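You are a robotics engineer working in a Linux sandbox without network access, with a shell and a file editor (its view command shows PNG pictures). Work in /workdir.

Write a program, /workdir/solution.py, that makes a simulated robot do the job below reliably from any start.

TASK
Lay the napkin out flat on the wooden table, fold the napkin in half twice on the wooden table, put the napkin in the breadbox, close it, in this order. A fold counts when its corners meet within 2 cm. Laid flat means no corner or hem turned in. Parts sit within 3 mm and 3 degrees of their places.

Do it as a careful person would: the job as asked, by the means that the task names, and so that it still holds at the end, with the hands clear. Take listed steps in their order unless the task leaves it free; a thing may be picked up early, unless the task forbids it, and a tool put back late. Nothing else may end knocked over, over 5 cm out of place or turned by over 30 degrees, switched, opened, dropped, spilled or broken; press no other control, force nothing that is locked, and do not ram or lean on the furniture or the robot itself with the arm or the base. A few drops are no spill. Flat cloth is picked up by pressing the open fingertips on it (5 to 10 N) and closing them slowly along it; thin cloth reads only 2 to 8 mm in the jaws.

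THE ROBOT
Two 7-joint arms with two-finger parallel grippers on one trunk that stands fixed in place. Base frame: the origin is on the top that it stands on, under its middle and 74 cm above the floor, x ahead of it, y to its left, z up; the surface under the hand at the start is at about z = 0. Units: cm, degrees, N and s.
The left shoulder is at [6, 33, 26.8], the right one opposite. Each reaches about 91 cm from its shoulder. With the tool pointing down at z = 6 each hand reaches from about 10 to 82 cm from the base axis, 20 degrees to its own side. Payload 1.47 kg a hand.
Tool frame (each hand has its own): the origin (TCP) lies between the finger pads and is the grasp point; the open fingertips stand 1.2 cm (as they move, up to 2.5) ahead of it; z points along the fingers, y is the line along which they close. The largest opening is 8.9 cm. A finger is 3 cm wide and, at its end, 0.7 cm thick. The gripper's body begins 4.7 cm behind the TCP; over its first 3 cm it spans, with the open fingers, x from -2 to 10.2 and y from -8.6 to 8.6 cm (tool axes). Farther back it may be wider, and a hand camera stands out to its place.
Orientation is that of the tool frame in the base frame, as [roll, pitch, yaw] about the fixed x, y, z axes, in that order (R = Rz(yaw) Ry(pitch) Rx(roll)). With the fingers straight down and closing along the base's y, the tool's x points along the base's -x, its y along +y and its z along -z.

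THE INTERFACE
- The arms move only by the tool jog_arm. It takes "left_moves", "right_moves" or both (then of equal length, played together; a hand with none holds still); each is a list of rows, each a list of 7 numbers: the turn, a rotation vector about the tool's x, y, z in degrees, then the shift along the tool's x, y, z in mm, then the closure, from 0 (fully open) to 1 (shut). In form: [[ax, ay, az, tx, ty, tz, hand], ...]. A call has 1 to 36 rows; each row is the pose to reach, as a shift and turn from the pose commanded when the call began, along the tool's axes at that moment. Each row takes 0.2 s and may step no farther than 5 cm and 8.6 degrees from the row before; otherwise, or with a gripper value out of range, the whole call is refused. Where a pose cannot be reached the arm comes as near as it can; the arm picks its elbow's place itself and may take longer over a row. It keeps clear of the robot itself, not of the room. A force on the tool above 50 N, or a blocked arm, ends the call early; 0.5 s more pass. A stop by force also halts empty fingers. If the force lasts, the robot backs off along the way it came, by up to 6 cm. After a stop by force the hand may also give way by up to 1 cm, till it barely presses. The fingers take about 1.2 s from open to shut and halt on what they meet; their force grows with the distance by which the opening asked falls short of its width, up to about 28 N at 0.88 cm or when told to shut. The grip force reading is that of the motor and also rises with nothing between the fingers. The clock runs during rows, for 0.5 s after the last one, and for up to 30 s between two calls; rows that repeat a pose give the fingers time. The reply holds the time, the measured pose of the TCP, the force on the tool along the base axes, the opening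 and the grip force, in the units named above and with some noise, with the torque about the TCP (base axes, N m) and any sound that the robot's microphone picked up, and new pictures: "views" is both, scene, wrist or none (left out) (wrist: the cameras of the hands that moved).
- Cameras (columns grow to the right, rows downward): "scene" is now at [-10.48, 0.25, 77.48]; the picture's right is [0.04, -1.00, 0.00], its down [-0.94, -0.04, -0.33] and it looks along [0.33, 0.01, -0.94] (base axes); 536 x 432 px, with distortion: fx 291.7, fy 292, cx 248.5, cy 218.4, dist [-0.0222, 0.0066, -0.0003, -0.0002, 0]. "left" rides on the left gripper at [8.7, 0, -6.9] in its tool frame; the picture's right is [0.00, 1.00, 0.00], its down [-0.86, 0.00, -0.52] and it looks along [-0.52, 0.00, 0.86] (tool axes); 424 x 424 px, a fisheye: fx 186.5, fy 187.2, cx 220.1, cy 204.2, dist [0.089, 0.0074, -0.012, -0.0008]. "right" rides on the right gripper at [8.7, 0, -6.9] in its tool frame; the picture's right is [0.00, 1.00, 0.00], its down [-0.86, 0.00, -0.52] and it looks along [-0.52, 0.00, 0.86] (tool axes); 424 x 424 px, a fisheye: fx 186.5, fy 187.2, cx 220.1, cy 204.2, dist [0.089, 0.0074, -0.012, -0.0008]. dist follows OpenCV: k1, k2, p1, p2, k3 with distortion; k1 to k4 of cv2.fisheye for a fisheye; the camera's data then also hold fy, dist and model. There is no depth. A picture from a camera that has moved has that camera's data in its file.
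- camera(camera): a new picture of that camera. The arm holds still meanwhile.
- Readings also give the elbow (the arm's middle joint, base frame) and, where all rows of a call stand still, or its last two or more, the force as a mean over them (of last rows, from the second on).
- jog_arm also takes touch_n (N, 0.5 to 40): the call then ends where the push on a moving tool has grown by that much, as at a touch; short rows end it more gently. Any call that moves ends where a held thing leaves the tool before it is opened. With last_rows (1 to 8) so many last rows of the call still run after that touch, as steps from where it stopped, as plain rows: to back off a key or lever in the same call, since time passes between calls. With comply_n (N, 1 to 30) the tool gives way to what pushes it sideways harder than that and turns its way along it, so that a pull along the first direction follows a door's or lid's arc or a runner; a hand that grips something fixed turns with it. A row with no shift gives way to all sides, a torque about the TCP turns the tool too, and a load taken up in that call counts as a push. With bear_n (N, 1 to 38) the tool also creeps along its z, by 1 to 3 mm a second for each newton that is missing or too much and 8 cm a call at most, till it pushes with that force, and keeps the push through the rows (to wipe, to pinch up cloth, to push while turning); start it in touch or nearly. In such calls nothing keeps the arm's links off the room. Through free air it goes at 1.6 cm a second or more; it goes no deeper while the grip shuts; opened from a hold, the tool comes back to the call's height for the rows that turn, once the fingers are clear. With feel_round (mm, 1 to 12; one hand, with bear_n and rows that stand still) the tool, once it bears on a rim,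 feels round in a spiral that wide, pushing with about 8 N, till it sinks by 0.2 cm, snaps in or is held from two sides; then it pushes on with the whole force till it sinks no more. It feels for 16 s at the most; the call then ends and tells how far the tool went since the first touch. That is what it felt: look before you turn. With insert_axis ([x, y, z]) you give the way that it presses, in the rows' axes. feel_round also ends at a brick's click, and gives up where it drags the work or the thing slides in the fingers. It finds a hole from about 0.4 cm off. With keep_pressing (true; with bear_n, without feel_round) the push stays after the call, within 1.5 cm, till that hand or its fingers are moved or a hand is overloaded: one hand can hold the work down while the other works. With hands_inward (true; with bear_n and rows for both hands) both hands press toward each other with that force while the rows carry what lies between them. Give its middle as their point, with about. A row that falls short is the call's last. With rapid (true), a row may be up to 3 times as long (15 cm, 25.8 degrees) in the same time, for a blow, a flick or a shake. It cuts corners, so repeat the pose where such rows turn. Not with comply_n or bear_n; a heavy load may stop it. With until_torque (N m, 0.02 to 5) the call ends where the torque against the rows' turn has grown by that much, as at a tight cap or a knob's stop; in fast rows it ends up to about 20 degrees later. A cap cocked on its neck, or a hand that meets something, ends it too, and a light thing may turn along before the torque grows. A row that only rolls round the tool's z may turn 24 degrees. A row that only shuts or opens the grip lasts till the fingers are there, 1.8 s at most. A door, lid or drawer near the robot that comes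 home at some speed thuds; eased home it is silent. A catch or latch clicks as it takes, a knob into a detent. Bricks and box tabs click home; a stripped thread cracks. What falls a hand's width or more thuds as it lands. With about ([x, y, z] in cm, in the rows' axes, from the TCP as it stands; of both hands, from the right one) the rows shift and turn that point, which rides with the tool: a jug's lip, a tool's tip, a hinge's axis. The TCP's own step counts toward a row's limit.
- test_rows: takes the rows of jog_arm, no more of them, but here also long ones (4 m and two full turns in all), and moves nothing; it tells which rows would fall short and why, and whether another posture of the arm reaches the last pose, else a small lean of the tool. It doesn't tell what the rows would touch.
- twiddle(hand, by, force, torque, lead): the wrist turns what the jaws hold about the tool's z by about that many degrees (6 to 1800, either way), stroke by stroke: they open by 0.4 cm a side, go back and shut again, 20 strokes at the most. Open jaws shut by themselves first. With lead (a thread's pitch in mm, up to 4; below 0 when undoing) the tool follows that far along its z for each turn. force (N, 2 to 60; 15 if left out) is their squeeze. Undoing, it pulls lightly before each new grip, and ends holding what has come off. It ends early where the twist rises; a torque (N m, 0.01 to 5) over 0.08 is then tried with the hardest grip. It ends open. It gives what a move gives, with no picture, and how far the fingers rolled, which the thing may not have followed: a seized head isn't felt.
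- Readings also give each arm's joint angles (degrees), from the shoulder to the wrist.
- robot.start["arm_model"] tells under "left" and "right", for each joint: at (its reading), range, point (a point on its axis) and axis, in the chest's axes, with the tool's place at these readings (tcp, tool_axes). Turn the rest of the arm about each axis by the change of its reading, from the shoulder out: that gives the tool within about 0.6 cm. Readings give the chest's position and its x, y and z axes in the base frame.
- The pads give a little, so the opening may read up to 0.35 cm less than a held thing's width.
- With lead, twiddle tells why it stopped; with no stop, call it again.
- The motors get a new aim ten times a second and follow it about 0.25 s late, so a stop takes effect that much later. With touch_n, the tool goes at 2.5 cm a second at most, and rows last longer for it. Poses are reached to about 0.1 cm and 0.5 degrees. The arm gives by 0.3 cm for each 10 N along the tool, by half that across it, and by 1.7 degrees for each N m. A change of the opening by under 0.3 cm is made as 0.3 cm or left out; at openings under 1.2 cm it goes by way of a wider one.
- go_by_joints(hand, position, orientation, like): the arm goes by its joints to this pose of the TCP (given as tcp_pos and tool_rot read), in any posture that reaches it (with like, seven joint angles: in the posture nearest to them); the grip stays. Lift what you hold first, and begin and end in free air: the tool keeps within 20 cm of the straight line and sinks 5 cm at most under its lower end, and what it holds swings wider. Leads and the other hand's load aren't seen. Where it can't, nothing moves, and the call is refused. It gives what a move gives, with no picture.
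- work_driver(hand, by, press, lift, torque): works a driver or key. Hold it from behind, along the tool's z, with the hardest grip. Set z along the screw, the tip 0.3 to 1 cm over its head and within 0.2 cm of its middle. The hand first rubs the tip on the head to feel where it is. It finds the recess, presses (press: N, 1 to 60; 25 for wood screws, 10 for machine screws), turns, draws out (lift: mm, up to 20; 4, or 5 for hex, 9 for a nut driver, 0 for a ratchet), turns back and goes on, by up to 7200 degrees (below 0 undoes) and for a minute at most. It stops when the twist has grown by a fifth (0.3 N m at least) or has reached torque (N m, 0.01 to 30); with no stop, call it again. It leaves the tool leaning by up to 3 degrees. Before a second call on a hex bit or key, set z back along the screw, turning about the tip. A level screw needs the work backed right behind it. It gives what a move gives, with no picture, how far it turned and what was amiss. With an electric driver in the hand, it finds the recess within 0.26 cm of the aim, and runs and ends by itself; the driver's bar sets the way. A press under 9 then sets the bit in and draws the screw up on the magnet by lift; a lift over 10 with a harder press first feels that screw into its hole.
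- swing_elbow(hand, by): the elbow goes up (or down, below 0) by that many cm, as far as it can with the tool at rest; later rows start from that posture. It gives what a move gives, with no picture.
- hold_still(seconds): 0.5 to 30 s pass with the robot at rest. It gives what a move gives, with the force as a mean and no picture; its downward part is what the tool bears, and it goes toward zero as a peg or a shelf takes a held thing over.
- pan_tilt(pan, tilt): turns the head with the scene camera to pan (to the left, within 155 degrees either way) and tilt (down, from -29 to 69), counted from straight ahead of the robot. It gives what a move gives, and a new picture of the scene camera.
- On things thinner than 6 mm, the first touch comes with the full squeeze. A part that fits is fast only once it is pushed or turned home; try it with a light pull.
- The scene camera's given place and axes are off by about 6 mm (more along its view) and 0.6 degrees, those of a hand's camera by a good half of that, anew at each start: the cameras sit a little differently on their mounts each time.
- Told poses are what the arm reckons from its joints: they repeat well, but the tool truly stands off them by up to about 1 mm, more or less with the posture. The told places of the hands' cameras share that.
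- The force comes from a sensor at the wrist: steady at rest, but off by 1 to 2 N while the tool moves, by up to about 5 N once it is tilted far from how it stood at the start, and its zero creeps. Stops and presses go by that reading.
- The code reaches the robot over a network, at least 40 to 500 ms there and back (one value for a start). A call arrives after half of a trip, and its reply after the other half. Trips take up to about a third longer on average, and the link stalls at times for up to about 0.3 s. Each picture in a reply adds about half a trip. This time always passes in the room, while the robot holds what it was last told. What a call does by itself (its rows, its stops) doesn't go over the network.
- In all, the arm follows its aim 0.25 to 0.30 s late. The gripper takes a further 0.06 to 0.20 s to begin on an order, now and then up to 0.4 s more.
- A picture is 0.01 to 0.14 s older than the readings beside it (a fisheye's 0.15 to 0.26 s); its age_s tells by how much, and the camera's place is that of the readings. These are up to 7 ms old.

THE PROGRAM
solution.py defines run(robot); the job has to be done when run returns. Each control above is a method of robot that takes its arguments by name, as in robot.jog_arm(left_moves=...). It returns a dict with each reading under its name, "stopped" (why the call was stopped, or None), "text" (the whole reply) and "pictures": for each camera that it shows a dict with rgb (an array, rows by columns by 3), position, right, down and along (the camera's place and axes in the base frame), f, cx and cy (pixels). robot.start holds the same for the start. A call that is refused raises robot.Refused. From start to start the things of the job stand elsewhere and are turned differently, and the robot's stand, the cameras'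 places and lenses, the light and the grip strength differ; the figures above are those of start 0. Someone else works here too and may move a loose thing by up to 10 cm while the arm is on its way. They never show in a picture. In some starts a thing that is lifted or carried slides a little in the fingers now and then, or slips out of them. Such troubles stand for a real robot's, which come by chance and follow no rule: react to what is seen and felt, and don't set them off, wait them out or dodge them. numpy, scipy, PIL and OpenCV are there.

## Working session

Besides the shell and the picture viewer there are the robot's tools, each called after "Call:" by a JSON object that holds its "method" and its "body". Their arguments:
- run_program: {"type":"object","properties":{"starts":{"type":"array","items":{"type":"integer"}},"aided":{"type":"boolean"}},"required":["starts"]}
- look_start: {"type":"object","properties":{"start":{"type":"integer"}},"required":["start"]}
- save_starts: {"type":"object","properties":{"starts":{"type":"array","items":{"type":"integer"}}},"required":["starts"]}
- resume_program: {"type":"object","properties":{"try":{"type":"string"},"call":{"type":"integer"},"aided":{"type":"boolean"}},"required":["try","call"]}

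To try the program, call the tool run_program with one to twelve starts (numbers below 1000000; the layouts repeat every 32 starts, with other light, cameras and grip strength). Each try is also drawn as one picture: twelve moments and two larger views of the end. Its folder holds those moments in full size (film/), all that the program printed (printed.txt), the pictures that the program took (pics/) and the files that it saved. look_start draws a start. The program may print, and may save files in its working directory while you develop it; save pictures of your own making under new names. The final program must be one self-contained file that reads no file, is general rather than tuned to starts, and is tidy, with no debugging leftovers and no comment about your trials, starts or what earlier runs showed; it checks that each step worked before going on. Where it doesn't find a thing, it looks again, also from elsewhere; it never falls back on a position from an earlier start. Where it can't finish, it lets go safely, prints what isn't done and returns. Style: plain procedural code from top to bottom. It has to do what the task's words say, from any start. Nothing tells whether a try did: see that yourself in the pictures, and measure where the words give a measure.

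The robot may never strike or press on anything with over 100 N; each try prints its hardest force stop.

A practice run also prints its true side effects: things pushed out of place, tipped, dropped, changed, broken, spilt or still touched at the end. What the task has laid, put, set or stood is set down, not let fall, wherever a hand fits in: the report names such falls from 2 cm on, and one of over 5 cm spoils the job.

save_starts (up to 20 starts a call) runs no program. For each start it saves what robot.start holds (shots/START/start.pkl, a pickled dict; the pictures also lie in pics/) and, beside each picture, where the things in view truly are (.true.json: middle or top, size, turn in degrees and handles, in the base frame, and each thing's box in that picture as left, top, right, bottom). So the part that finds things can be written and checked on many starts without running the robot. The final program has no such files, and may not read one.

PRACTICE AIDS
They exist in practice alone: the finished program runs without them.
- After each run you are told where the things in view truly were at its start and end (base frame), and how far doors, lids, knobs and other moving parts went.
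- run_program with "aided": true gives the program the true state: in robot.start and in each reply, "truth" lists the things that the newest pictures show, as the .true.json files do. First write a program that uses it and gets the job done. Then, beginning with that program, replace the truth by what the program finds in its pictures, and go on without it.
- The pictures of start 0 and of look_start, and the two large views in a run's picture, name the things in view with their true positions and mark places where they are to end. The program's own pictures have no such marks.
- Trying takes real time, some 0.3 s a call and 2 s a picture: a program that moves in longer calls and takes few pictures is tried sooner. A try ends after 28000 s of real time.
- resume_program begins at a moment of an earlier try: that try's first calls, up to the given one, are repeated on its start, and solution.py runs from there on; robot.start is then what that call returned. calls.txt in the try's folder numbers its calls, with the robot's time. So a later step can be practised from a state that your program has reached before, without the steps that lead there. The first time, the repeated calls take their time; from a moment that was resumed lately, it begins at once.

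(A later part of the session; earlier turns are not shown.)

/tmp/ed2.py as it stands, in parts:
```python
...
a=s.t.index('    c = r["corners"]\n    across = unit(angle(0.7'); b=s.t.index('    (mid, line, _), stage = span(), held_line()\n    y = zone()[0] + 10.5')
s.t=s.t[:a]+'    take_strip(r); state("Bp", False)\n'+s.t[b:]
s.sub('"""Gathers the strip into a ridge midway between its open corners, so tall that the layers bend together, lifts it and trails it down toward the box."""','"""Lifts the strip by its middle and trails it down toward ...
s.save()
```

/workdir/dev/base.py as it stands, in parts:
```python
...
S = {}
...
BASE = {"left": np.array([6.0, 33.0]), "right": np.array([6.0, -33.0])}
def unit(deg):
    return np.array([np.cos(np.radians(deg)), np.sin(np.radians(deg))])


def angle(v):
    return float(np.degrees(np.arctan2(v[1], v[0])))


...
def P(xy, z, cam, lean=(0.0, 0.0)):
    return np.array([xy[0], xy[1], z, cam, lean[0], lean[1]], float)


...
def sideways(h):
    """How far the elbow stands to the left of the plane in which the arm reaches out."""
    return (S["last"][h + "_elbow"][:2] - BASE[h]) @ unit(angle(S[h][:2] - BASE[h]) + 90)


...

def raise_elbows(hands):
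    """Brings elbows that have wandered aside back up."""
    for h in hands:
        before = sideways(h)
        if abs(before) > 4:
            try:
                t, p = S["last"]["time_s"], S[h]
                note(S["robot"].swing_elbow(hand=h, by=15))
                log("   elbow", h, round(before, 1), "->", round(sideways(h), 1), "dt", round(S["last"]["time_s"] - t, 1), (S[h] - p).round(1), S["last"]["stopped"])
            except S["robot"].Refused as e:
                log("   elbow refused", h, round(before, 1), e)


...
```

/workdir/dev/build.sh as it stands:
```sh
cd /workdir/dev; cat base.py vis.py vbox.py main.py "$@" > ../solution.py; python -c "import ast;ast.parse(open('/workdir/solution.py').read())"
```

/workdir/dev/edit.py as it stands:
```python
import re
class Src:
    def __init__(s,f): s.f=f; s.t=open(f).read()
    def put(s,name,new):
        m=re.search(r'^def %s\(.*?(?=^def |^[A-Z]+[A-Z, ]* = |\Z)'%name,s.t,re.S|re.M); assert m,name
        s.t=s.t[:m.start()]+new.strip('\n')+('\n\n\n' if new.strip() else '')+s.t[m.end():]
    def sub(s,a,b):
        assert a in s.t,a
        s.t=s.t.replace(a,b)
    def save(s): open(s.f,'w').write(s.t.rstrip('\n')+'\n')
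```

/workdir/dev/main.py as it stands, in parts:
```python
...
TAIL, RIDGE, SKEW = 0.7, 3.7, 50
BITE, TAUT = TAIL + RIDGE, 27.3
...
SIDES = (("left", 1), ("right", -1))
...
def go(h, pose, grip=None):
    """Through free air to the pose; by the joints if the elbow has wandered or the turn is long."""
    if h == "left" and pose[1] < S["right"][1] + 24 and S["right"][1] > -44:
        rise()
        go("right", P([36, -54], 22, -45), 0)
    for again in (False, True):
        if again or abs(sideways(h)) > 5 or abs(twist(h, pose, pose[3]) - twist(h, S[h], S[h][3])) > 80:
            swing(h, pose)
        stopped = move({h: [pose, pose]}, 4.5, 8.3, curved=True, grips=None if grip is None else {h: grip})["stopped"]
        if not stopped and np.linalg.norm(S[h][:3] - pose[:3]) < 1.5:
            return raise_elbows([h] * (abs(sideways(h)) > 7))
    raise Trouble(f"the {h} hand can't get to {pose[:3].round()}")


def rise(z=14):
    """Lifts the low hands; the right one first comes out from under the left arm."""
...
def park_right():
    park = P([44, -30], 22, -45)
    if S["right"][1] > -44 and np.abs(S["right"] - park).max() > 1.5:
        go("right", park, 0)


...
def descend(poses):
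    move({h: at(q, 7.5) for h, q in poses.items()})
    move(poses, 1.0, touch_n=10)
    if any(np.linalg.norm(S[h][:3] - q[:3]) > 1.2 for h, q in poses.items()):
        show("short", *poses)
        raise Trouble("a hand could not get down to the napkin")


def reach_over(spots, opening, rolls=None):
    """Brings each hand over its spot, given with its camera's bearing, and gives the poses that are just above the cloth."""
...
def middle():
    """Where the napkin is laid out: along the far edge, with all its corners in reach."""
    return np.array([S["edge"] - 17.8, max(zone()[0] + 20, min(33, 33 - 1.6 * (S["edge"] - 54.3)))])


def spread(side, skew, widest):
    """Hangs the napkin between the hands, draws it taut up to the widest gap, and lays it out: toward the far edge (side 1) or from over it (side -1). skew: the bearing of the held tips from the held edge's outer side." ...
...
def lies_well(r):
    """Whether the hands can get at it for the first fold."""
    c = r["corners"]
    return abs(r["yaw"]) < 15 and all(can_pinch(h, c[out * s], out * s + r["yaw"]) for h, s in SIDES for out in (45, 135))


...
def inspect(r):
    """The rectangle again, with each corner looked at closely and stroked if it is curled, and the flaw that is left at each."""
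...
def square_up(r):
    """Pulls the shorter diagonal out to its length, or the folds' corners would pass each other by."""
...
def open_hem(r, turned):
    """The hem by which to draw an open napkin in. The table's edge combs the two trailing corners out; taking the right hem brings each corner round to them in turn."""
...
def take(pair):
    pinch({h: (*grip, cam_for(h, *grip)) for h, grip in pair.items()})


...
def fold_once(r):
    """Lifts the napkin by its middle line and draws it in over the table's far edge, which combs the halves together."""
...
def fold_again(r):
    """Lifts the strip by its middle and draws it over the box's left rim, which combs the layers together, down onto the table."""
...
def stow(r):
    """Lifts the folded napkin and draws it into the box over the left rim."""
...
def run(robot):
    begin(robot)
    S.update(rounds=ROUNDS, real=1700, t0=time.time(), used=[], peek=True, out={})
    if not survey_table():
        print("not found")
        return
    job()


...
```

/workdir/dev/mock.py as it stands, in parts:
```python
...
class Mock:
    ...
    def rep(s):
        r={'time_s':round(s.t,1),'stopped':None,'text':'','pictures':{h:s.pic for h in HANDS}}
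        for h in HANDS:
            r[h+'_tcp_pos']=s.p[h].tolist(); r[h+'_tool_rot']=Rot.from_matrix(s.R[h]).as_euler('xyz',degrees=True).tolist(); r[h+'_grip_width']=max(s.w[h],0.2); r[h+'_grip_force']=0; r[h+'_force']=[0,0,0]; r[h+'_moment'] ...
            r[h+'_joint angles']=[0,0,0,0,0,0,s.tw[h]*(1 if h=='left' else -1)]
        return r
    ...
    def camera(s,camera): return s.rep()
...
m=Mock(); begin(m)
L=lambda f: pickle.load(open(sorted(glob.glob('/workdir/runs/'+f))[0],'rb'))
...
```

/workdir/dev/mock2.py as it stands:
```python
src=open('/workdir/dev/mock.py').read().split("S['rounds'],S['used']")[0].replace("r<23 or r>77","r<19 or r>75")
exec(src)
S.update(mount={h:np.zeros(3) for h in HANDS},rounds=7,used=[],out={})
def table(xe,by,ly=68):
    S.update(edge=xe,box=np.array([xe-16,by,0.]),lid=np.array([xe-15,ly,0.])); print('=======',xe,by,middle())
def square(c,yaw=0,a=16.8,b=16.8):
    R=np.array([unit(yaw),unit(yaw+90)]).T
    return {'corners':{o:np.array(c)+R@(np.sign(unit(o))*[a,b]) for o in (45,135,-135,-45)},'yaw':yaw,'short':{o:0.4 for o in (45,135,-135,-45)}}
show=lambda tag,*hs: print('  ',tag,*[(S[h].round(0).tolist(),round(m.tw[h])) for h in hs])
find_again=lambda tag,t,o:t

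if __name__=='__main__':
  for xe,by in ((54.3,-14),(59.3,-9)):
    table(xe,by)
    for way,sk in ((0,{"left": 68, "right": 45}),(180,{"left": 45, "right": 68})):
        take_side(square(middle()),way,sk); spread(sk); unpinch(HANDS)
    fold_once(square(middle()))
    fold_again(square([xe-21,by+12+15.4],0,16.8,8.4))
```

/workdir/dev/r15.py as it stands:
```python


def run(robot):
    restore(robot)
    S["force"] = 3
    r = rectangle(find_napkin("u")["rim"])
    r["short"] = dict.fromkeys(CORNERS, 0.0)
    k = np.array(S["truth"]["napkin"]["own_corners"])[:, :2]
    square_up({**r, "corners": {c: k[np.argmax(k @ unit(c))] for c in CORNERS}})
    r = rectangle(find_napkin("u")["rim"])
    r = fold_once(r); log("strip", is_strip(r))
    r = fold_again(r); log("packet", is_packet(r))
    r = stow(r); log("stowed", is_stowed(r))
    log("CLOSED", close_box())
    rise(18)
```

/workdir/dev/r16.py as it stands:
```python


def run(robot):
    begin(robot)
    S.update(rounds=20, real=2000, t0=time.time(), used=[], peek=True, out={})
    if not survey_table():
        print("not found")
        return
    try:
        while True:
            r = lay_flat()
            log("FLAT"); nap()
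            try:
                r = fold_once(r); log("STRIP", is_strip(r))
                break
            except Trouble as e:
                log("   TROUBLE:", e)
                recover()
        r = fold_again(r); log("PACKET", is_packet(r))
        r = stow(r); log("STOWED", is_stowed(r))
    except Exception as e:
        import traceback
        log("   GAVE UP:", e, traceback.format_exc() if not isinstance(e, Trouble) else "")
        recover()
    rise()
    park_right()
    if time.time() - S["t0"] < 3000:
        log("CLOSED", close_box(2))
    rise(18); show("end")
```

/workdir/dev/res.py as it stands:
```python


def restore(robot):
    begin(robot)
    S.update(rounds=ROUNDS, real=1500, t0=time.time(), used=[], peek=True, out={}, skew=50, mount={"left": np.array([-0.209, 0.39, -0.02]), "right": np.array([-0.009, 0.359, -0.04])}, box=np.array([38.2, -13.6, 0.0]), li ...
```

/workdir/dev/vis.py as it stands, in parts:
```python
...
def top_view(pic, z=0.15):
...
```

```bash
cd /workdir/dev; ls; ls /tmp/m | head -30; cat mock7.py; echo ----; cat mock6.py; echo; cat mock.py | head -80
```

```text
base.py
base_v1.py
base_v4.py
base_v9.py
brief.sh
build.sh
corner.py
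e1.py
e2.py
e3.py
e4.py
e5.py
e6.py
e7.py
e8.py
e9.py
edit.py
flatv.py
hems.py
main.py
main_v1.py
main_v2.py
main_v3.py
main_v4.py
main_v5.py
main_v6.py
main_v7.py
main_v8.py
main_v9.py
mkres.py
mock.py
mock2.py
mock3.py
mock4.py
mock5.py
mock6.py
mock7.py
mock8.py
mont.py
pol.py
r1.py
r10.py
r11.py
r12.py
r13.py
r14.py
r15.py
r16.py
r2.py
r3.py
r4.py
r5.py
r6.py
r7.py
r8.py
r9.py
raw.py
res.py
stages.py
stg.py
t_edge.py
t_sq.py
tip.py
tools.py
topv.py
vbox.py
vbox_v1.py
vis.py
x.py
exec(open('/workdir/dev/mock2.py').read().split("if __name__")[0])
log=lambda *a: None if 'press' in a[0] or 'hem?' in a[0] or a[0].startswith('  ') else print(*a)
S.update(out={})
m.pic=L('048_start28/k129_u08.pkl')['pic']; V=top_view(m.pic)
take_middle=(lambda f: lambda r: (lambda: None)() or _tm(r))(0); _tm=lambda r: descend(reach_over({h:((r["corners"][45*s]+r["corners"][135*s])/2-[0,1.7*s],90) for h,s in SIDES},5.2))
overview=lambda *a:(rise(),park_right())
for xe,by in ((54.3,-14),(59.3,-9),(59.3,-19),(54.3,-9)):
    table(xe,by); rise(); park_right()
    r=square(middle(),0,17.1,17.1); r['sides']=np.full(4,34.); print(lies_well(r))
    for t in ([-45],[]):
        p=open_hem(r,t); take(p); spread(-1,SKEW); rise(); park_right()
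    try: inspect(r)
    except Exception as e: print('insp',repr(e))
    fold_once({**r,'view':V}); fold_again({**square([xe-10.5,by+12+19.5],0,8.6,17.1),'view':V}); stow(square([xe-16,by+12+14.5],0,8.6,8.6))
----
exec(open('/workdir/dev/mock2.py').read().split("if __name__")[0])
log=print
import glob
d=L('047_start0/k*_lid.pkl'); m.pic=d['pic']; S.update(edge=54.3,box=np.array([38.3,-14,0.]),lid=np.array([39.3,66.,0]))
rise(); park_right(); print(measure('lid'))
m.pic=L('047_start0/k*_box.pkl')['pic']; print(measure('box'))
m.pic=L('017_start0/k*_held.pkl')['pic']
go('left',P([39,58],4.1,0),1)
print(seat_lid(4.1)); set_lid_beside(4.1); leave_lid()
for f in sorted(glob.glob('/workdir/runs/017_start0/k*_lid.pkl'))[-1:]:
    m.pic=pickle.load(open(f,'rb'))['pic']; S['lid']=np.array([38.3,-14,0.]); print(measure('lid'))

exec(open('/workdir/dev/tools.py').read()); exec(open('/workdir/dev/main.py').read())
log=print; lid_truth=lambda:None; keep=lambda *a:None; nap=lambda:None
class Mock:
    class Refused(Exception): pass
    def __init__(s):
        s.p={'left':np.array([34.3,43.6,34.]),'right':np.array([38.5,7,33.])}; s.R={h:np.diag([-1.,1,-1]) for h in HANDS}; s.w={h:8.88 for h in HANDS}; s.t=0
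        s.tw={h:twist(h,s.p[h],179.9) for h in HANDS}; s.pic=None; s.start=s.rep()
    def rep(s):
        r={'time_s':round(s.t,1),'stopped':None,'text':'','pictures':{h:s.pic for h in HANDS}}
        for h in HANDS:
            r[h+'_tcp_pos']=s.p[h].tolist(); r[h+'_tool_rot']=Rot.from_matrix(s.R[h]).as_euler('xyz',degrees=True).tolist(); r[h+'_grip_width']=max(s.w[h],0.2); r[h+'_grip_force']=0; r[h+'_force']=[0,0,0]; r[h+'_moment']=[0,0,0]
            r[h+'_joint angles']=[0,0,0,0,0,0,s.tw[h]*(1 if h=='left' else -1)]
        return r
    def track(s,h):
        s.tw[h]+=wrap(twist(h,s.p[h],angle(s.R[h][:2,0]))-s.tw[h])
        if abs(s.tw[h])>165: print('  !!twist',h,round(s.tw[h]),s.p[h].round(1))
        r=np.linalg.norm(s.p[h][:2]-BASE[h])
        if r<23 or r>77: print('  !!radius',h,r.round(1),s.p[h].round(1))
    def jog_arm(s,left_moves=None,right_moves=None,**kw):
        for h,rows in (('left',left_moves),('right',right_moves)):
            if rows is None: continue
            assert len(rows)<=36
            if len(rows)==36: print('  (36 rows)')
            p0,R0=s.p[h].copy(),s.R[h].copy()
            for r in rows:
                p=p0+R0@np.array(r[3:6])/10; R=R0@Rot.from_rotvec(r[:3],degrees=True).as_matrix()
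                assert np.linalg.norm(p-s.p[h])<=5 and np.degrees(Rot.from_matrix(s.R[h].T@R).magnitude())<=8.6,(h,p,s.p[h],np.degrees(Rot.from_matrix(s.R[h].T@R).magnitude()))
                assert 0<=r[6]<=1
                s.p[h],s.R[h],s.w[h]=p,R,8.88*(1-r[6]); s.track(h)
            n=len(rows)
        s.t+=0.2*n+0.7
        return s.rep()
    def go_by_joints(s,hand,position,orientation,like):
        s.p[hand]=np.array(position); s.R[hand]=Rot.from_euler('xyz',orientation,degrees=True).as_matrix(); s.tw[hand]=twist(hand,s.p[hand],angle(s.R[hand][:2,0])); s.t+=3
        return s.rep()
    def camera(s,camera): return s.rep()
    def hold_still(s,seconds): return s.rep()
m=Mock(); begin(m)
L=lambda f: pickle.load(open(sorted(glob.glob('/workdir/runs/'+f))[0],'rb'))
m.pic=L('014_start0/k*_zone.pkl')['pic']; S['box']=np.array([38.3,-14,0])
S['rounds'],S['used']=7,[]
print(survey_table())
def rim(f):
    d=L(f); m.pic=d['pic']; tr=d['truth']
    S['box']=np.r_[tr['breadbox']['centre'][:2],0]; S['lid']=np.r_[tr['breadbox lid']['centre'][:2],0]; S['edge']=S['box'][0]+16
    print('=====',f,S['box'],S['lid'])
    return find_napkin('x')
if __name__=='__main__':
    for s in (0,1,5,8):
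        sv=rim(f'006_start{s}/k*_heap.pkl'); t=best_tip(sv); print(t); drape(*t)
    sv=rim('006_start8/k*_laid1.pkl'); t=best_tip(sv); print(t); drape(*t)
    for f in ('006_start8/k*_flat.pkl','006_start5/k*_flat.pkl','006_start18/k*_flat.pkl','010_start8/k*_Bflat.pkl'):
        sv=rim(f); spread(*best_hem(sv))
    r=rectangle(rim('011_start8/k*_Aflat.pkl')['rim']); m.pic=L('012_start8/k*_Bflat.pkl')['pic']
    press_out(r,[-135,45]); r=fold_once(r); r=fold_again(r); r['corners']={45:np.array([45,25.]),135:np.array([28.5,25]),-135:np.array([28.5,8.]),-45:np.array([45,8.])}; stow(r)
```

```bash
cd /workdir/dev; cat mock2.py | head -40; cat tools.py | head -30
```

```text
src=open('/workdir/dev/mock.py').read().split("S['rounds'],S['used']")[0].replace("r<23 or r>77","r<19 or r>75")
exec(src)
S.update(mount={h:np.zeros(3) for h in HANDS},rounds=7,used=[],out={})
def table(xe,by,ly=68):
    S.update(edge=xe,box=np.array([xe-16,by,0.]),lid=np.array([xe-15,ly,0.])); print('=======',xe,by,middle())
def square(c,yaw=0,a=16.8,b=16.8):
    R=np.array([unit(yaw),unit(yaw+90)]).T
    return {'corners':{o:np.array(c)+R@(np.sign(unit(o))*[a,b]) for o in (45,135,-135,-45)},'yaw':yaw,'short':{o:0.4 for o in (45,135,-135,-45)}}
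show=lambda tag,*hs: print('  ',tag,*[(S[h].round(0).tolist(),round(m.tw[h])) for h in hs])
find_again=lambda tag,t,o:t

if __name__=='__main__':
  for xe,by in ((54.3,-14),(59.3,-9)):
    table(xe,by)
    for way,sk in ((0,{"left": 68, "right": 45}),(180,{"left": 45, "right": 68})):
        take_side(square(middle()),way,sk); spread(sk); unpinch(HANDS)
    fold_once(square(middle()))
    fold_again(square([xe-21,by+12+15.4],0,16.8,8.4))
import json,pickle,glob,os
exec(open('/workdir/dev/base.py').read()); exec(open('/workdir/dev/vis.py').read()); exec(open('/workdir/dev/vbox.py').read()); exec(open('/workdir/dev/main.py').read())
def load(f):
    f=f.replace('.png','').replace('.json','')
    p=json.load(open(f+'.json'))
    for k in('position','right','down','along','dist'): p[k]=np.array(p[k],float)
    p['rgb']=cv2.imread(f+'.png')[...,::-1].copy(); return p
def save(f,im): cv2.imwrite(f,np.ascontiguousarray(im[...,::-1]) if im.ndim==3 else im)
def grid(ims,cols):
    H=max(a.shape[0] for a in ims);W=max(a.shape[1] for a in ims)
    ims=[np.pad(a,((0,H-a.shape[0]+2),(0,W-a.shape[1]+2),(0,0))) for a in ims]
    while len(ims)%cols: ims.append(np.zeros_like(ims[0]))
    return np.vstack([np.hstack(ims[i:i+cols]) for i in range(0,len(ims),cols)])
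def draw(view,mask,pts=(),pad=6,scale=2,centre=None,half=None,label=''):
    im=np.clip(view['rgb'],0,255).astype(np.uint8); im[~view['ok']]//=3
    o=outline(mask)
    if centre is None:
        if len(o)==0: return np.zeros((50,50,3),np.uint8)
        centre=(o.max(0)+o.min(0))/2; half=half or (o.max(0)-o.min(0)).max()/2+pad
    a=to_px(np.array(centre)+half).astype(int).clip(0); b=to_px(np.array(centre)-half).astype(int)
    im=cv2.resize(im[a[1]:b[1],a[0]:b[0]],None,fx=scale,fy=scale,interpolation=cv2.INTER_CUBIC)
    f=lambda p:tuple(((to_px(p)-a+0.5)*scale-0.5).round().astype(int).tolist())
    for p in o[::2]: cv2.circle(im,f(p),0,(0,255,0),-1)
    for p,txt,col in pts:
        cv2.circle(im,f(p),4,col,1); cv2.putText(im,txt,tuple(np.add(f(p),(5,-3)).tolist()),0,0.45,col,1)
    cv2.putText(im,label,(3,14),0,0.5,(0,255,255),1)
    return im
```

```bash
cd /workdir/dev; python - <<'E'
from edit import Src
import re
s=open('mock.py').read()
s=s.replace("r[h+'_joint angles']=","r[h+'_elbow']=[*(BASE[h]+5*unit(angle(s.p[h][:2]-BASE[h]))),50]; r[h+'_joint angles']=")
s=s.replace("    def camera(s","    def swing_elbow(s,hand,by): return s.rep()\n    def camera(s")
open('mock.py','w').write(s)
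for f in ('main.py','r16.py','res.py','mkres.py'):
    s=open(f).read()
    s=s.replace("used=[], peek=True,","used=[], peek=True, second=5.4, down=35,")
    open(f,'w').write(s)
open('mock7.py','w').write('''exec(open('/workdir/dev/mock2.py').read().split("if __name__")[0])
log=lambda *a: None if 'press' in a[0] or 'hem?' in a[0] or a[0].startswith('  ') else print(*a)
S.update(out={},second=5.4,down=35)
m.pic=L('048_start28/k129_u08.pkl')['pic']; V=top_view(m.pic)
take_middle=(lambda f: lambda r: (lambda: None)() or _tm(r))(0); _tm=lambda r: descend(reach_over({h:((r["corners"][45*s]+r["corners"][135*s])/2-[0,1.7*s],90) for h,s in SIDES},5.2))
def overview(tag,xy,z):
    rise(); park_right(); go('left',P(xy,z,0),0); return {**OV,'view':V}
for xe,by in ((54.3,-14),(59.3,-9),(59.3,-19),(54.3,-9)):
    table(xe,by); rise(); park_right()
    r=square(middle(),0,17.1,17.1); r['sides']=np.full(4,34.); print(lies_well(r))
    for t in ([-45],[]):
        p=open_hem(r,t); take(p); spread(-1,SKEW,TAUT); rise(); park_right()
    try: inspect(r)
    except Exception as e: print('insp',repr(e))
    square_up(r)
    OV=square([xe-10.5,by+12+19.5],0,8.6,17.1)
    r=fold_once({**r,'view':V})
    OV=square([xe-16,by+23.5],0,8.6,8.6)
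    r=fold_again(r); print(S['root']); stow(r)
''')
E
cd /tmp/m && PYTHONPATH=/workdir/dev python /workdir/dev/mock7.py 2>&1 | cut -c1-200 | head -70; python /workdir/dev/mock6.py 2>&1 | cut -c1-200 | tail -30
```

```text
Traceback (most recent call last):
  File "/workdir/dev/mock7.py", line 1, in <module>
    exec(open('/workdir/dev/mock2.py').read().split("if __name__")[0])
    ~~~~^^^^^^^^^^^^^^^^^^^^^^^^^^^^^^^^^^^^^^^^^^^^^^^^^^^^^^^^^^^^^^
  File "<string>", line 2, in <module>
  File "<string>", line 1, in <module>
  File "<string>", line 2, in <module>
  File "<string>", line 3, in <module>
ModuleNotFoundError: No module named 'cv2'
Traceback (most recent call last):
  File "/workdir/dev/mock6.py", line 5, in <module>
    rise(); park_right(); print(measure('lid'))
            ~~~~~~~~~~^^
  File "<string>", line 61, in park_right
  File "<string>", line 45, in go
TypeError: can't multiply sequence by non-int of type 'numpy.bool'
```

```bash
cd /workdir/dev; python - <<'E'
from edit import Src
s=Src('main.py')
s.sub("            return raise_elbows([h] * (abs(sideways(h)) > 7))","            return raise_elbows([h], 7)")
s.save()
s=Src('base.py')
s.sub("def raise_elbows(hands):","def raise_elbows(hands, aside=4):")
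s.sub("if abs(before) > 4:","if abs(before) > aside:")
s.save()
E
cd /tmp/m && python /workdir/dev/mock7.py 2>&1 | cut -c1-200 | head -70; python /workdir/dev/mock6.py 2>&1 | cut -c1-200 | tail -30
```

```text
======= 54.3 -14 [36.5 33. ]
True
   gathered ([22.0, 47.0, 3.0, 40.0, 3.0, 3.0], -1) ([22.0, 19.0, 3.0, -40.0, 0.0, 0.0], -113)
   down ([23.0, 47.0, 3.0, 40.0, 3.0, 2.0], 0) ([23.0, 19.0, 3.0, -40.0, -0.0, -0.0], -112)
   unpinched ([21.0, 49.0, 3.0, 40.0, 2.0, 3.0], -6) ([21.0, 17.0, 3.0, -40.0, -1.0, -1.0], -113)
   gathered ([23.0, 19.0, 3.0, -50.0, 2.0, -2.0], -9) ([50.0, 19.0, 3.0, 50.0, 0.0, 0.0], 1)
   down ([23.0, 47.0, 3.0, -122.0, 3.0, 2.0], -162) ([23.0, 19.0, 3.0, -40.0, -0.0, -0.0], -112)
  !!twist left -166 [21.3 47.6  3.4]
  !!twist left -167 [21.1 47.8  3.4]
  !!twist left -167 [20.8 47.9  3.4]
  !!twist left -168 [20.6 48.1  3.4]
  !!twist left -168 [20.6 48.1  3.4]
   unpinched ([21.0, 48.0, 3.0, -122.0, 1.0, 4.0], -168) ([21.0, 17.0, 3.0, -40.0, -1.0, -1.0], -113)
  !!twist left -168 [20.6 48.1  5.7]
  !!twist left -168 [20.6 48.1  7.9]
  !!twist left -168 [20.6 48.1 10.2]
  !!twist left -168 [20.6 48.1 12.4]
   pulled ([51.0, 47.0, 3.0, -45.0, 0.0, 0.0], -63) ([22.0, 19.0, 3.0, -45.0, -0.0, -0.0], -117)
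   gathered ([51.0, 18.0, 3.0, 0.0, 8.0, 0.0], 19) ([37.0, 18.0, 3.0, 180.0, -0.0, -0.0], 121)
   gathered ([51.0, 18.0, 3.0, -0.0, 8.0, 0.0], 19) ([37.0, 18.0, 3.0, 180.0, -0.0, 0.0], 121)
13.600000000000517
   gathered ([45.0, 14.0, 3.0, -0.0, 8.0, 3.0], 25) ([31.0, 14.0, 3.0, 180.0, 0.0, 3.0], 118)
======= 59.3 -9 [41.5 25. ]
True
   gathered ([27.0, 39.0, 3.0, 40.0, 3.0, 3.0], 24) ([27.0, 11.0, 3.0, -40.0, 0.0, 0.0], -104)
   down ([28.0, 39.0, 3.0, 40.0, 2.0, 0.0], 25) ([28.0, 11.0, 3.0, -40.0, -0.0, -0.0], -104)
   unpinched ([26.0, 41.0, 3.0, 40.0, 1.0, 2.0], 19) ([26.0, 9.0, 3.0, -40.0, -1.0, -1.0], -105)
   gathered ([28.0, 11.0, 3.0, -50.0, 0.0, 0.0], -4) ([55.0, 11.0, 3.0, 50.0, -0.0, -0.0], 9)
   down ([28.0, 39.0, 3.0, -140.0, 2.0, 0.0], -155) ([28.0, 11.0, 3.0, -40.0, -0.0, -0.0], -104)
   unpinched ([26.0, 41.0, 3.0, -140.0, 1.0, 2.0], -161) ([26.0, 9.0, 3.0, -40.0, -1.0, -1.0], -105)
   stroked ([23.0, 42.0, 3.0, 45.0, 6.0, 4.0], 18)
   pulled ([56.0, 39.0, 3.0, -45.0, -0.0, 0.0], -52) ([27.0, 11.0, 3.0, -45.0, -0.0, -0.0], -109)
   gathered ([56.0, 22.0, 3.0, -0.0, 8.0, 0.0], 12) ([42.0, 23.0, 3.0, 180.0, -0.0, -0.0], 123)
   gathered ([56.0, 22.0, 3.0, -0.0, 8.0, 0.0], 12) ([42.0, 22.0, 3.0, 180.0, -0.0, 0.0], 123)
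13.600000006013692
   gathered ([50.0, 19.0, 3.0, -0.0, 8.0, 3.0], 17) ([36.0, 19.0, 3.0, 180.0, -0.0, 3.0], 120)
======= 59.3 -19 [41.5 25. ]
True
   gathered ([27.0, 39.0, 3.0, 40.0, 3.0, 3.0], 24) ([27.0, 11.0, 3.0, -40.0, 0.0, 0.0], -104)
   down ([28.0, 39.0, 3.0, 40.0, 2.0, 0.0], 25) ([28.0, 11.0, 3.0, -40.0, -0.0, -0.0], -104)
   unpinched ([26.0, 41.0, 3.0, 40.0, 1.0, 2.0], 19) ([26.0, 9.0, 3.0, -40.0, -1.0, -1.0], -105)
   gathered ([28.0, 11.0, 3.0, -50.0, 0.0, 0.0], -4) ([55.0, 11.0, 3.0, 50.0, -0.0, -0.0], 9)
   down ([28.0, 39.0, 3.0, -140.0, 2.0, 0.0], -155) ([28.0, 11.0, 3.0, -40.0, -0.0, -0.0], -104)
   unpinched ([26.0, 41.0, 3.0, -140.0, 1.0, 2.0], -161) ([26.0, 9.0, 3.0, -40.0, -1.0, -1.0], -105)
   stroked ([23.0, 42.0, 3.0, 45.0, 6.0, 4.0], 18)
   pulled ([56.0, 39.0, 3.0, -45.0, -0.0, 0.0], -52) ([27.0, 11.0, 3.0, -45.0, -0.0, -0.0], -109)
   gathered ([56.0, 13.0, 3.0, -0.0, 8.0, -0.0], 22) ([42.0, 13.0, 3.0, 180.0, -0.0, -0.0], 128)
   gathered ([56.0, 12.0, 3.0, -0.0, 8.0, 0.0], 22) ([42.0, 13.0, 3.0, 180.0, -0.0, -0.0], 128)
13.599999999999996
   gathered ([50.0, 9.0, 3.0, 0.0, 8.0, 3.0], 28) ([36.0, 9.0, 3.0, 180.0, 0.0, 3.0], 126)
  !!twist right 166 [ 36.4 -26.    5.4]
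  !!twist right 167 [ 36.4 -26.6   5. ]
  !!twist right 168 [ 36.4 -27.1   4.5]
  !!twist right 168 [ 36.4 -27.1   5.9]
  !!twist right 168 [ 36.4 -27.1   7.3]
  !!twist right 168 [ 36.4 -27.1   8.7]
  !!twist right 168 [ 36.4 -27.1  10.1]
  !!twist right 168 [ 36.4 -27.1  11.5]
======= 54.3 -9 [36.5 33. ]
True
   gathered ([22.0, 47.0, 3.0, 40.0, 3.0, 3.0], -1) ([22.0, 19.0, 3.0, -40.0, 0.0, 0.0], -113)
   down ([23.0, 47.0, 3.0, 40.0, 3.0, 2.0], 0) ([23.0, 19.0, 3.0, -40.0, -0.0, -0.0], -112)
   unpinched ([21.0, 49.0, 3.0, 40.0, 2.0, 3.0], -6) ([21.0, 17.0, 3.0, -40.0, -1.0, -1.0], -113)
   gathered ([23.0, 19.0, 3.0, -50.0, 2.0, -2.0], -9) ([50.0, 19.0, 3.0, 50.0, 0.0, 0.0], 1)
   down ([23.0, 47.0, 3.0, -122.0, 3.0, 2.0], -162) ([23.0, 19.0, 3.0, -40.0, -0.0, -0.0], -112)
  !!twist left -166 [21.3 47.6  3.4]
  !!twist left -167 [21.1 47.8  3.4]
  !!twist left -167 [20.8 47.9  3.4]
  !!twist left -168 [20.6 48.1  3.4]
  !!twist left -168 [20.6 48.1  3.4]
   measure lid 0.77 0.56 [39.3 67.   1. ] [39.21 67.05 -0.21  1.31 -0.3   0.02]
[39.2080591  67.04780865 -0.20773889  1.31202782 -0.30112759  0.01690648]
   measure box 0 0.6 [ 38.3 -14.   -1. ] [ 38.27 -14.07  -0.22   5.01  -0.42  -0.1 ]
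[ 38.26992475 -14.06599454  -0.2204197    5.0090902   -0.42160726  -0.10111323]
   held [ 38.36 -13.98  -0.59   6.9   -0.92  -0.22] [ 38.27 -14.07  11.1   -0.22   0.     0.  ]
   held [ 38.36 -13.97  -0.59   6.9   -0.92  -0.22] [ 38.1  -14.06  11.1    0.15  -0.     0.  ]
   held [ 38.36 -13.98  -0.59   6.9   -0.92  -0.21] [ 37.92 -14.05  11.1    0.52  -0.     0.  ]
   held [ 38.36 -13.97  -0.59   6.9   -0.92  -0.22] [ 37.75 -14.04  11.1    0.89  -0.     0.  ]
   touch ([38.0, -14.0, 9.0, 1.0, -0.0, 0.0], 57)
   wiggled ([38.0, -14.0, 9.0, 1.0, -0.0, 0.0], 57)
   sunk -1.2 slid 1.5
True
   measure lid 0.79 0.55 [ 38.1 -14.2   0. ] [ 38.21 -14.16  -0.09   5.66  -0.42  -0.42]
[ 38.2082788  -14.15751434  -0.09100737   5.66255311  -0.42068613  -0.42426401]
```

```bash
cd /workdir/dev; sh build.sh res.py r15.py; ls /workdir/runs | tail -5
```

```text
051_start4
051_start5
051_start6
051_start7
051_start9
```

Call:
{"method": "resume_program", "body": {"try": "035_start0", "call": 185, "aided": true}}

```text
start 0: the program ran to its end; ended at 665 s after 116 calls; force stops 0; side effects: none; picture: runs/052_start0/film.png
truly, at the start (base frame, cm): napkin middle [7.6, 58.5, 1.8], its own corners [[5.6, 62.8, 0.1], [13.8, 66.0, 1.2], [14.9, 55.0, 0.4], [-1.5, 51.3, 0.1]], 27% lying open; wooden table top [15.3, 16.0, 0.0], turned -90.0 degrees; breadbox inside top [38.3, -14.0, 0.6], turned 90.0 degrees; breadbox lid middle [39.3, 58.0, 2.1], turned 90.0 degrees; breadbox middle [38.3, -14.0, 2.5], turned 90.0 degrees
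truly, at the end (base frame, cm): wooden table top [15.3, 16.0, 0.0], turned -90.0 degrees; breadbox lid middle [38.2, -14.0, 6.5], turned 90.0 degrees; breadbox middle [38.3, -14.1, 2.5], turned 90.0 degrees
```

```bash
cd /workdir/runs; d=$(ls -d 052*); grep -v "press\|^     left\|^     right" $d/log.txt | cut -c1-230
```

```text
[u] call=3 t=421.5 real=8
     napkin [[19.6, 14.7, 0.1], [19.8, 48.8, 0.1], [54.1, 49.3, 0.1], [53.5, 15.6, 0.3]] 1.0 0.7 apart [33.7 33.9 34.1 34.3 47.3 48.9]
   rect {45: [53.8, 48.9], 135: [19.4, 49.4], -135: [19.6, 15.2], -45: [53.5, 15.1]} yaw 0 sides [34.4 34.2 33.9 33.8] short [ 0.6  0.9 -0.2  0.6] area 1156 dent 0.5
[pulled] call=9 t=436.3 real=48
[u] call=14 t=445.7 real=71
     napkin [[19.6, 14.7, 0.1], [19.7, 48.9, 0.1], [54.1, 49.3, 0.1], [53.6, 15.5, 0.1]] 1.0 0.7 apart [33.8 34.  34.2 34.4 47.6 48.9]
   rect {45: [53.7, 48.9], 135: [19.4, 49.3], -135: [19.6, 15.0], -45: [53.6, 15.1]} yaw 0 sides [34.4 34.3 34.  33.8] short [ 0.5  0.6 -0.1  0.7] area 1158 dent 0.4
   aim left -0.34 [37.17 47.39]
   aim right 0.03 [36.88 16.72]
  == true hover left w 5.21 off -0.49 long 34.4 k +0.1 | right w 5.15 off +0.06 long 34.0 k +0.5 |
[gathered] call=24 t=471.7 real=142
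   servo moved [-1.58  1.88] amp [0.1  0.09] [0.09 0.08]
   servo moved [-2.21  2.36] amp [0.13 0.12] [0.11 0.09]
  == misses [0.15 0.08]
  == true pinched left w 0.2 off +0.23 long 30.8 k +0.9 | right w 0.2 off +0.25 long 29.2 k +1.3 |
  == Ah call 28 w 0.2 0.2 k0 [55.9  1.   1. ] rel0 [[1.2, 33.9, 0.4], [1.2, 34.8, 0.3], [2.0, 0.8, 0.4]] top 18.5 max 34.8
  == Ad call 30 w 0.2 0.2 k0 [53.4  0.9  0.1] rel0 [[0.0, 34.4, 0.0], [0.1, 35.0, 0.0], [-0.3, 0.8, 0.1]] top 2.3 max 35.0
[Aend] call=37 t=495.6 real=257
     napkin [[53.4, 0.9, 0.1], [53.4, 35.3, 0.1], [53.5, 35.9, 0.1], [53.2, 1.7, 0.2]] 0.51 0.8 apart [ 0.6  0.8 33.6 34.2 34.4 35. ]
   rect {45: [53.4, 35.5], 135: [36.6, 35.4], -135: [36.4, 1.4], -45: [53.6, 1.2]} yaw 0 sides [16.8 34.  17.2 34.3] short [ 0.4  0.2 -0.1  0.4] area 579 dent 0.5
  == Ae call 37 w 8.88 8.88 k0 [53.4  0.9  0.1] rel0 [[0.0, 34.4, 0.0], [0.1, 35.0, 0.0], [-0.2, 0.8, 0.1]] top 0.8 max 35.0
strip True
   spots {'left': array([51.8124588 , 18.33893454]), 'right': array([38.20024547, 18.30014508])} 0.2
[gathered] call=44 t=512.9 real=313
   servo moved [-1.02  1.08] amp [0.1 0.1] [0.1  0.09]
   servo moved [-1.06  0.94] amp [0.11 0.11] [0.11 0.11]
  == true hover w 5.43 5.4 off [-0.18  0.47] along [15.3 15.6 15.7 15.1] across [-16.1  15.8  16.3 -15.3]
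[gathered] call=52 t=537.5 real=431
   servo moved [-2.95  2.98] amp [0.1 0.1] [0.08 0.07]
   servo moved [-2.47  3.63] amp [0.11 0.11] [0.08 0.12]
  == misses {'left': np.float64(0.02), 'right': np.float64(0.58)}
  == true pinched w 0.36 0.53 off [-0.16  0.49] along [14.7 16.  16.2 14.4] across [-14.2  13.8  14.3 -13.4]
  == Bp call 54 w 0.36 0.53 k0 [53.2  4.1  0.1] rel0 [[1.2, 28.0, 0.0], [1.4, 28.5, 0.0], [-0.3, 0.8, 0.1]] top 3.2 max 28.5
  == Bh call 57 w 0.31 0.28 k0 [45.3 -8.3  0.7] rel0 [[2.3, 2.3, 0.3], [2.7, 2.9, 0.1], [-0.1, -0.3, 0.7]] top 17.8 max 4.3
  == Bd call 59 w 0.36 0.28 k0 [45.6  0.2  0.7] rel0 [[2.9, 1.3, -0.5], [3.8, 1.2, -0.6], [-4.3, 7.4, -0.2]] top 3.8 max 10.2
  == Bl call 62 w 3.05 2.97 k0 [45.7  0.4  0.6] rel0 [[3.0, 1.2, -0.4], [3.7, 1.2, -0.5], [-4.4, 7.3, -0.1]] top 2.1 max 10.1
[Bend] call=67 t=565.5 real=566
     napkin [[45.7, 0.4, 0.6], [48.7, 1.6, 0.2], [49.4, 1.6, 0.1], [41.3, 7.7, 0.5]] 0.28 2.1 apart [ 0.7  3.3  3.9  8.5  9.6 10.1]
   rect {45: [47.5, 17.8], 135: [29.7, 17.3], -135: [29.1, -0.4], -45: [48.5, 0.5]} yaw 1 sides [17.8 17.7 19.5 17.4] short [0.6 0.1 1.7 0.7] area 321 dent 2.1
  == Be call 67 w 8.88 8.85 k0 [45.7  0.4  0.6] rel0 [[3.0, 1.2, -0.4], [3.7, 1.2, -0.5], [-4.4, 7.3, -0.1]] top 2.1 max 10.1
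   root 14.6
packet True
[gathered] call=76 t=587.8 real=661
  == Cp call 77 w 0.31 0.31 k0 [45.3 -0.1  0.6] rel0 [[3.0, 1.2, -0.4], [3.8, 1.1, -0.5], [-4.1, 7.7, 0.1]] top 2.6 max 10.3
  == Ch call 80 w 0.28 0.31 k0 [44.6  1.1  1.5] rel0 [[1.6, 0.3, -1.0], [2.3, 0.2, -1.4], [-0.4, -1.5, 1.2]] top 18.6 max 4.1
  == Cd call 82 w 0.28 0.36 k0 [44.9 -5.9  0.7] rel0 [[1.3, 1.7, 0.0], [1.3, 2.4, 0.0], [0.2, -1.3, 0.0]] top 4.0 max 3.9
  == Ce call 88 w 8.88 8.88 k0 [44.9 -6.   0.7] rel0 [[1.3, 1.6, 0.0], [1.4, 2.1, 0.0], [0.2, -1.3, 0.0]] top 2.6 max 3.6
     true breadbox [38.3, -14.0, 2.5] 90.0 0 [0.0, 5.0]
     true breadbox lid [39.2, 66.9, 2.1] 90.0 0 [0.0, 4.2]
   rect {45: [46.1, -3.9], 135: [28.0, -5.0], -135: [29.8, -23.9], -45: [47.1, -22.7]} yaw 4 sides [18.1 18.9 17.3 18.8] short [0.3 0.7 1.5 0.3] area 329 dent 0.9
stowed True
   measure box 0 0.6 [ 38.2 -14.    0. ] [ 38.28 -13.99  -0.1    5.01  -0.41  -0.08]
     true breadbox [38.3, -14.0, 2.5] 90.0 0 [0.0, 5.0]
     true breadbox lid [39.2, 66.9, 2.1] 90.0 0 [0.0, 4.2]
   measure lid 0.77 0.56 [39.1 66.9 -1. ] [39.2  66.98 -0.1   1.3  -0.18  0.14]
     true breadbox [38.3, -14.0, 2.5] 90.0 0 [0.0, 5.0]
     true breadbox lid [39.2, 66.9, 2.1] 90.0 0 [0.0, 4.2]
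[knob] call=96 t=627.4 real=789
   measure lid 0.85 0.53 [37.9 60.7  0. ] [37.79 60.97  0.26  1.43  0.14 -0.43]
     true breadbox [38.3, -14.0, 2.5] 90.0 0 [0.0, 5.0]
     true breadbox lid [37.9, 60.7, 2.1] 90.0 0 [0.0, 4.2]
   measure lid 0.78 0.56 [37.7 60.8 -1. ] [37.83 60.82  0.15  1.3  -0.21  0.07]
     true breadbox [38.3, -14.0, 2.5] 90.0 0 [0.0, 5.0]
     true breadbox lid [37.9, 60.7, 2.1] 90.0 0 [0.0, 4.2]
[knob] call=105 t=640.8 real=811
   held [ 38.52 -13.76  -0.45   8.41  -0.32  -0.98] [ 38.4  -14.02  11.23  -0.3   -0.2    0.2 ]
     true breadbox [38.3, -14.0, 2.5] 90.0 0 [0.0, 5.0]
     true breadbox lid [38.5, -14.0, 9.2] 90.0 0 [7.0, 11.4]
   held [ 38.19 -13.91   0.03   8.4   -0.32  -0.91] [ 38.09 -14.08  11.23   0.2   -0.1    0.2 ]
     true breadbox [38.3, -14.0, 2.5] 90.0 0 [0.0, 5.0]
     true breadbox lid [38.2, -14.1, 9.2] 90.0 0 [7.0, 11.4]
[touch] call=110 t=652.6 real=846
[wiggled] call=111 t=657.8 real=862
   sunk -0.68 slid 0.1
   measure lid 0.8 0.53 [ 38.  -13.9  -1. ] [ 38.13 -13.94  -0.05   5.63  -0.4   -0.17]
     true breadbox [38.3, -14.1, 2.5] 90.0 0 [0.0, 5.0]
     true breadbox lid [38.2, -14.0, 6.5] 90.0 0 [4.4, 8.6]
   seat [-0.14  0.05  0.05  0.62  0.01 -0.09]
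CLOSED True
```

```bash
cd /workdir; ls runs/052_start0/*.pkl | tr '\n' ' '; ls runs/052_start0/film; sed -n 1,30p dev/raw.py; python dev/raw.py /tmp/a.png 4 0,0,424,424 1 runs/052_start0/k*_B[phdl].pkl runs/052_start0/k*_Bend.pkl runs/052_start0/k*_C[phd].pkl
```

```text
runs/052_start0/k003_u.pkl runs/052_start0/k014_u.pkl runs/052_start0/k018_ridge.pkl runs/052_start0/k019_ridge.pkl runs/052_start0/k025_ridge.pkl runs/052_start0/k026_ridge.pkl runs/052_start0/k028_Ah.pkl runs/052_start0/k030_Ad.pkl runs/052_start0/k037_Aend.pkl runs/052_start0/k047_ridge.pkl runs/052_start0/k048_ridge.pkl runs/052_start0/k053_ridge.pkl runs/052_start0/k054_ridge.pkl runs/052_start0/k057_Bh.pkl runs/052_start0/k059_Bd.pkl runs/052_start0/k062_Bl.pkl runs/052_start0/k067_Bend.pkl runs/052_start0/k077_Cp.pkl runs/052_start0/k080_Ch.pkl runs/052_start0/k082_Cd.pkl runs/052_start0/k088_Cend.pkl runs/052_start0/k090_box.pkl runs/052_start0/k093_lid.pkl runs/052_start0/k100_lid.pkl runs/052_start0/k102_lid.pkl runs/052_start0/k107_held.pkl runs/052_start0/k109_held.pkl runs/052_start0/k116_lid.pkl 00_416s.png
01_438s.png
02_462s.png
03_462s.png
04_487s.png
05_513s.png
06_542s.png
07_573s.png
08_604s.png
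09_604s.png
10_636s.png
11_665s.png
exec(open('/workdir/dev/tools.py').read())
import sys
# raw.py out cols crop(x0,y0,x1,y1) scale files...
out,cols,crop,scale=sys.argv[1],int(sys.argv[2]),[int(a) for a in sys.argv[3].split(',')],float(sys.argv[4])
ims=[]
for f in sys.argv[5:]:
    d=pickle.load(open(f,'rb')); im=d['pic']['rgb'][crop[1]:crop[3],crop[0]:crop[2]]
    im=cv2.resize(im,None,fx=scale,fy=scale,interpolation=cv2.INTER_CUBIC)
    t=(d['truth'] or {}).get('napkin')
    if t:
        u,v,ok=project(d['pic'],t['own_corners'])
        for a,b in zip(u,v): cv2.circle(im,(int((a-crop[0])*scale),int((b-crop[1])*scale)),4,(0,0,255),1)
    cv2.putText(im,f.split('/')[-2].split('_')[-1]+' '+f.split('/')[-1][:-4],(3,14),0,0.5,(0,255,255),1); ims.append(im)
save(out,grid(ims,cols))
```

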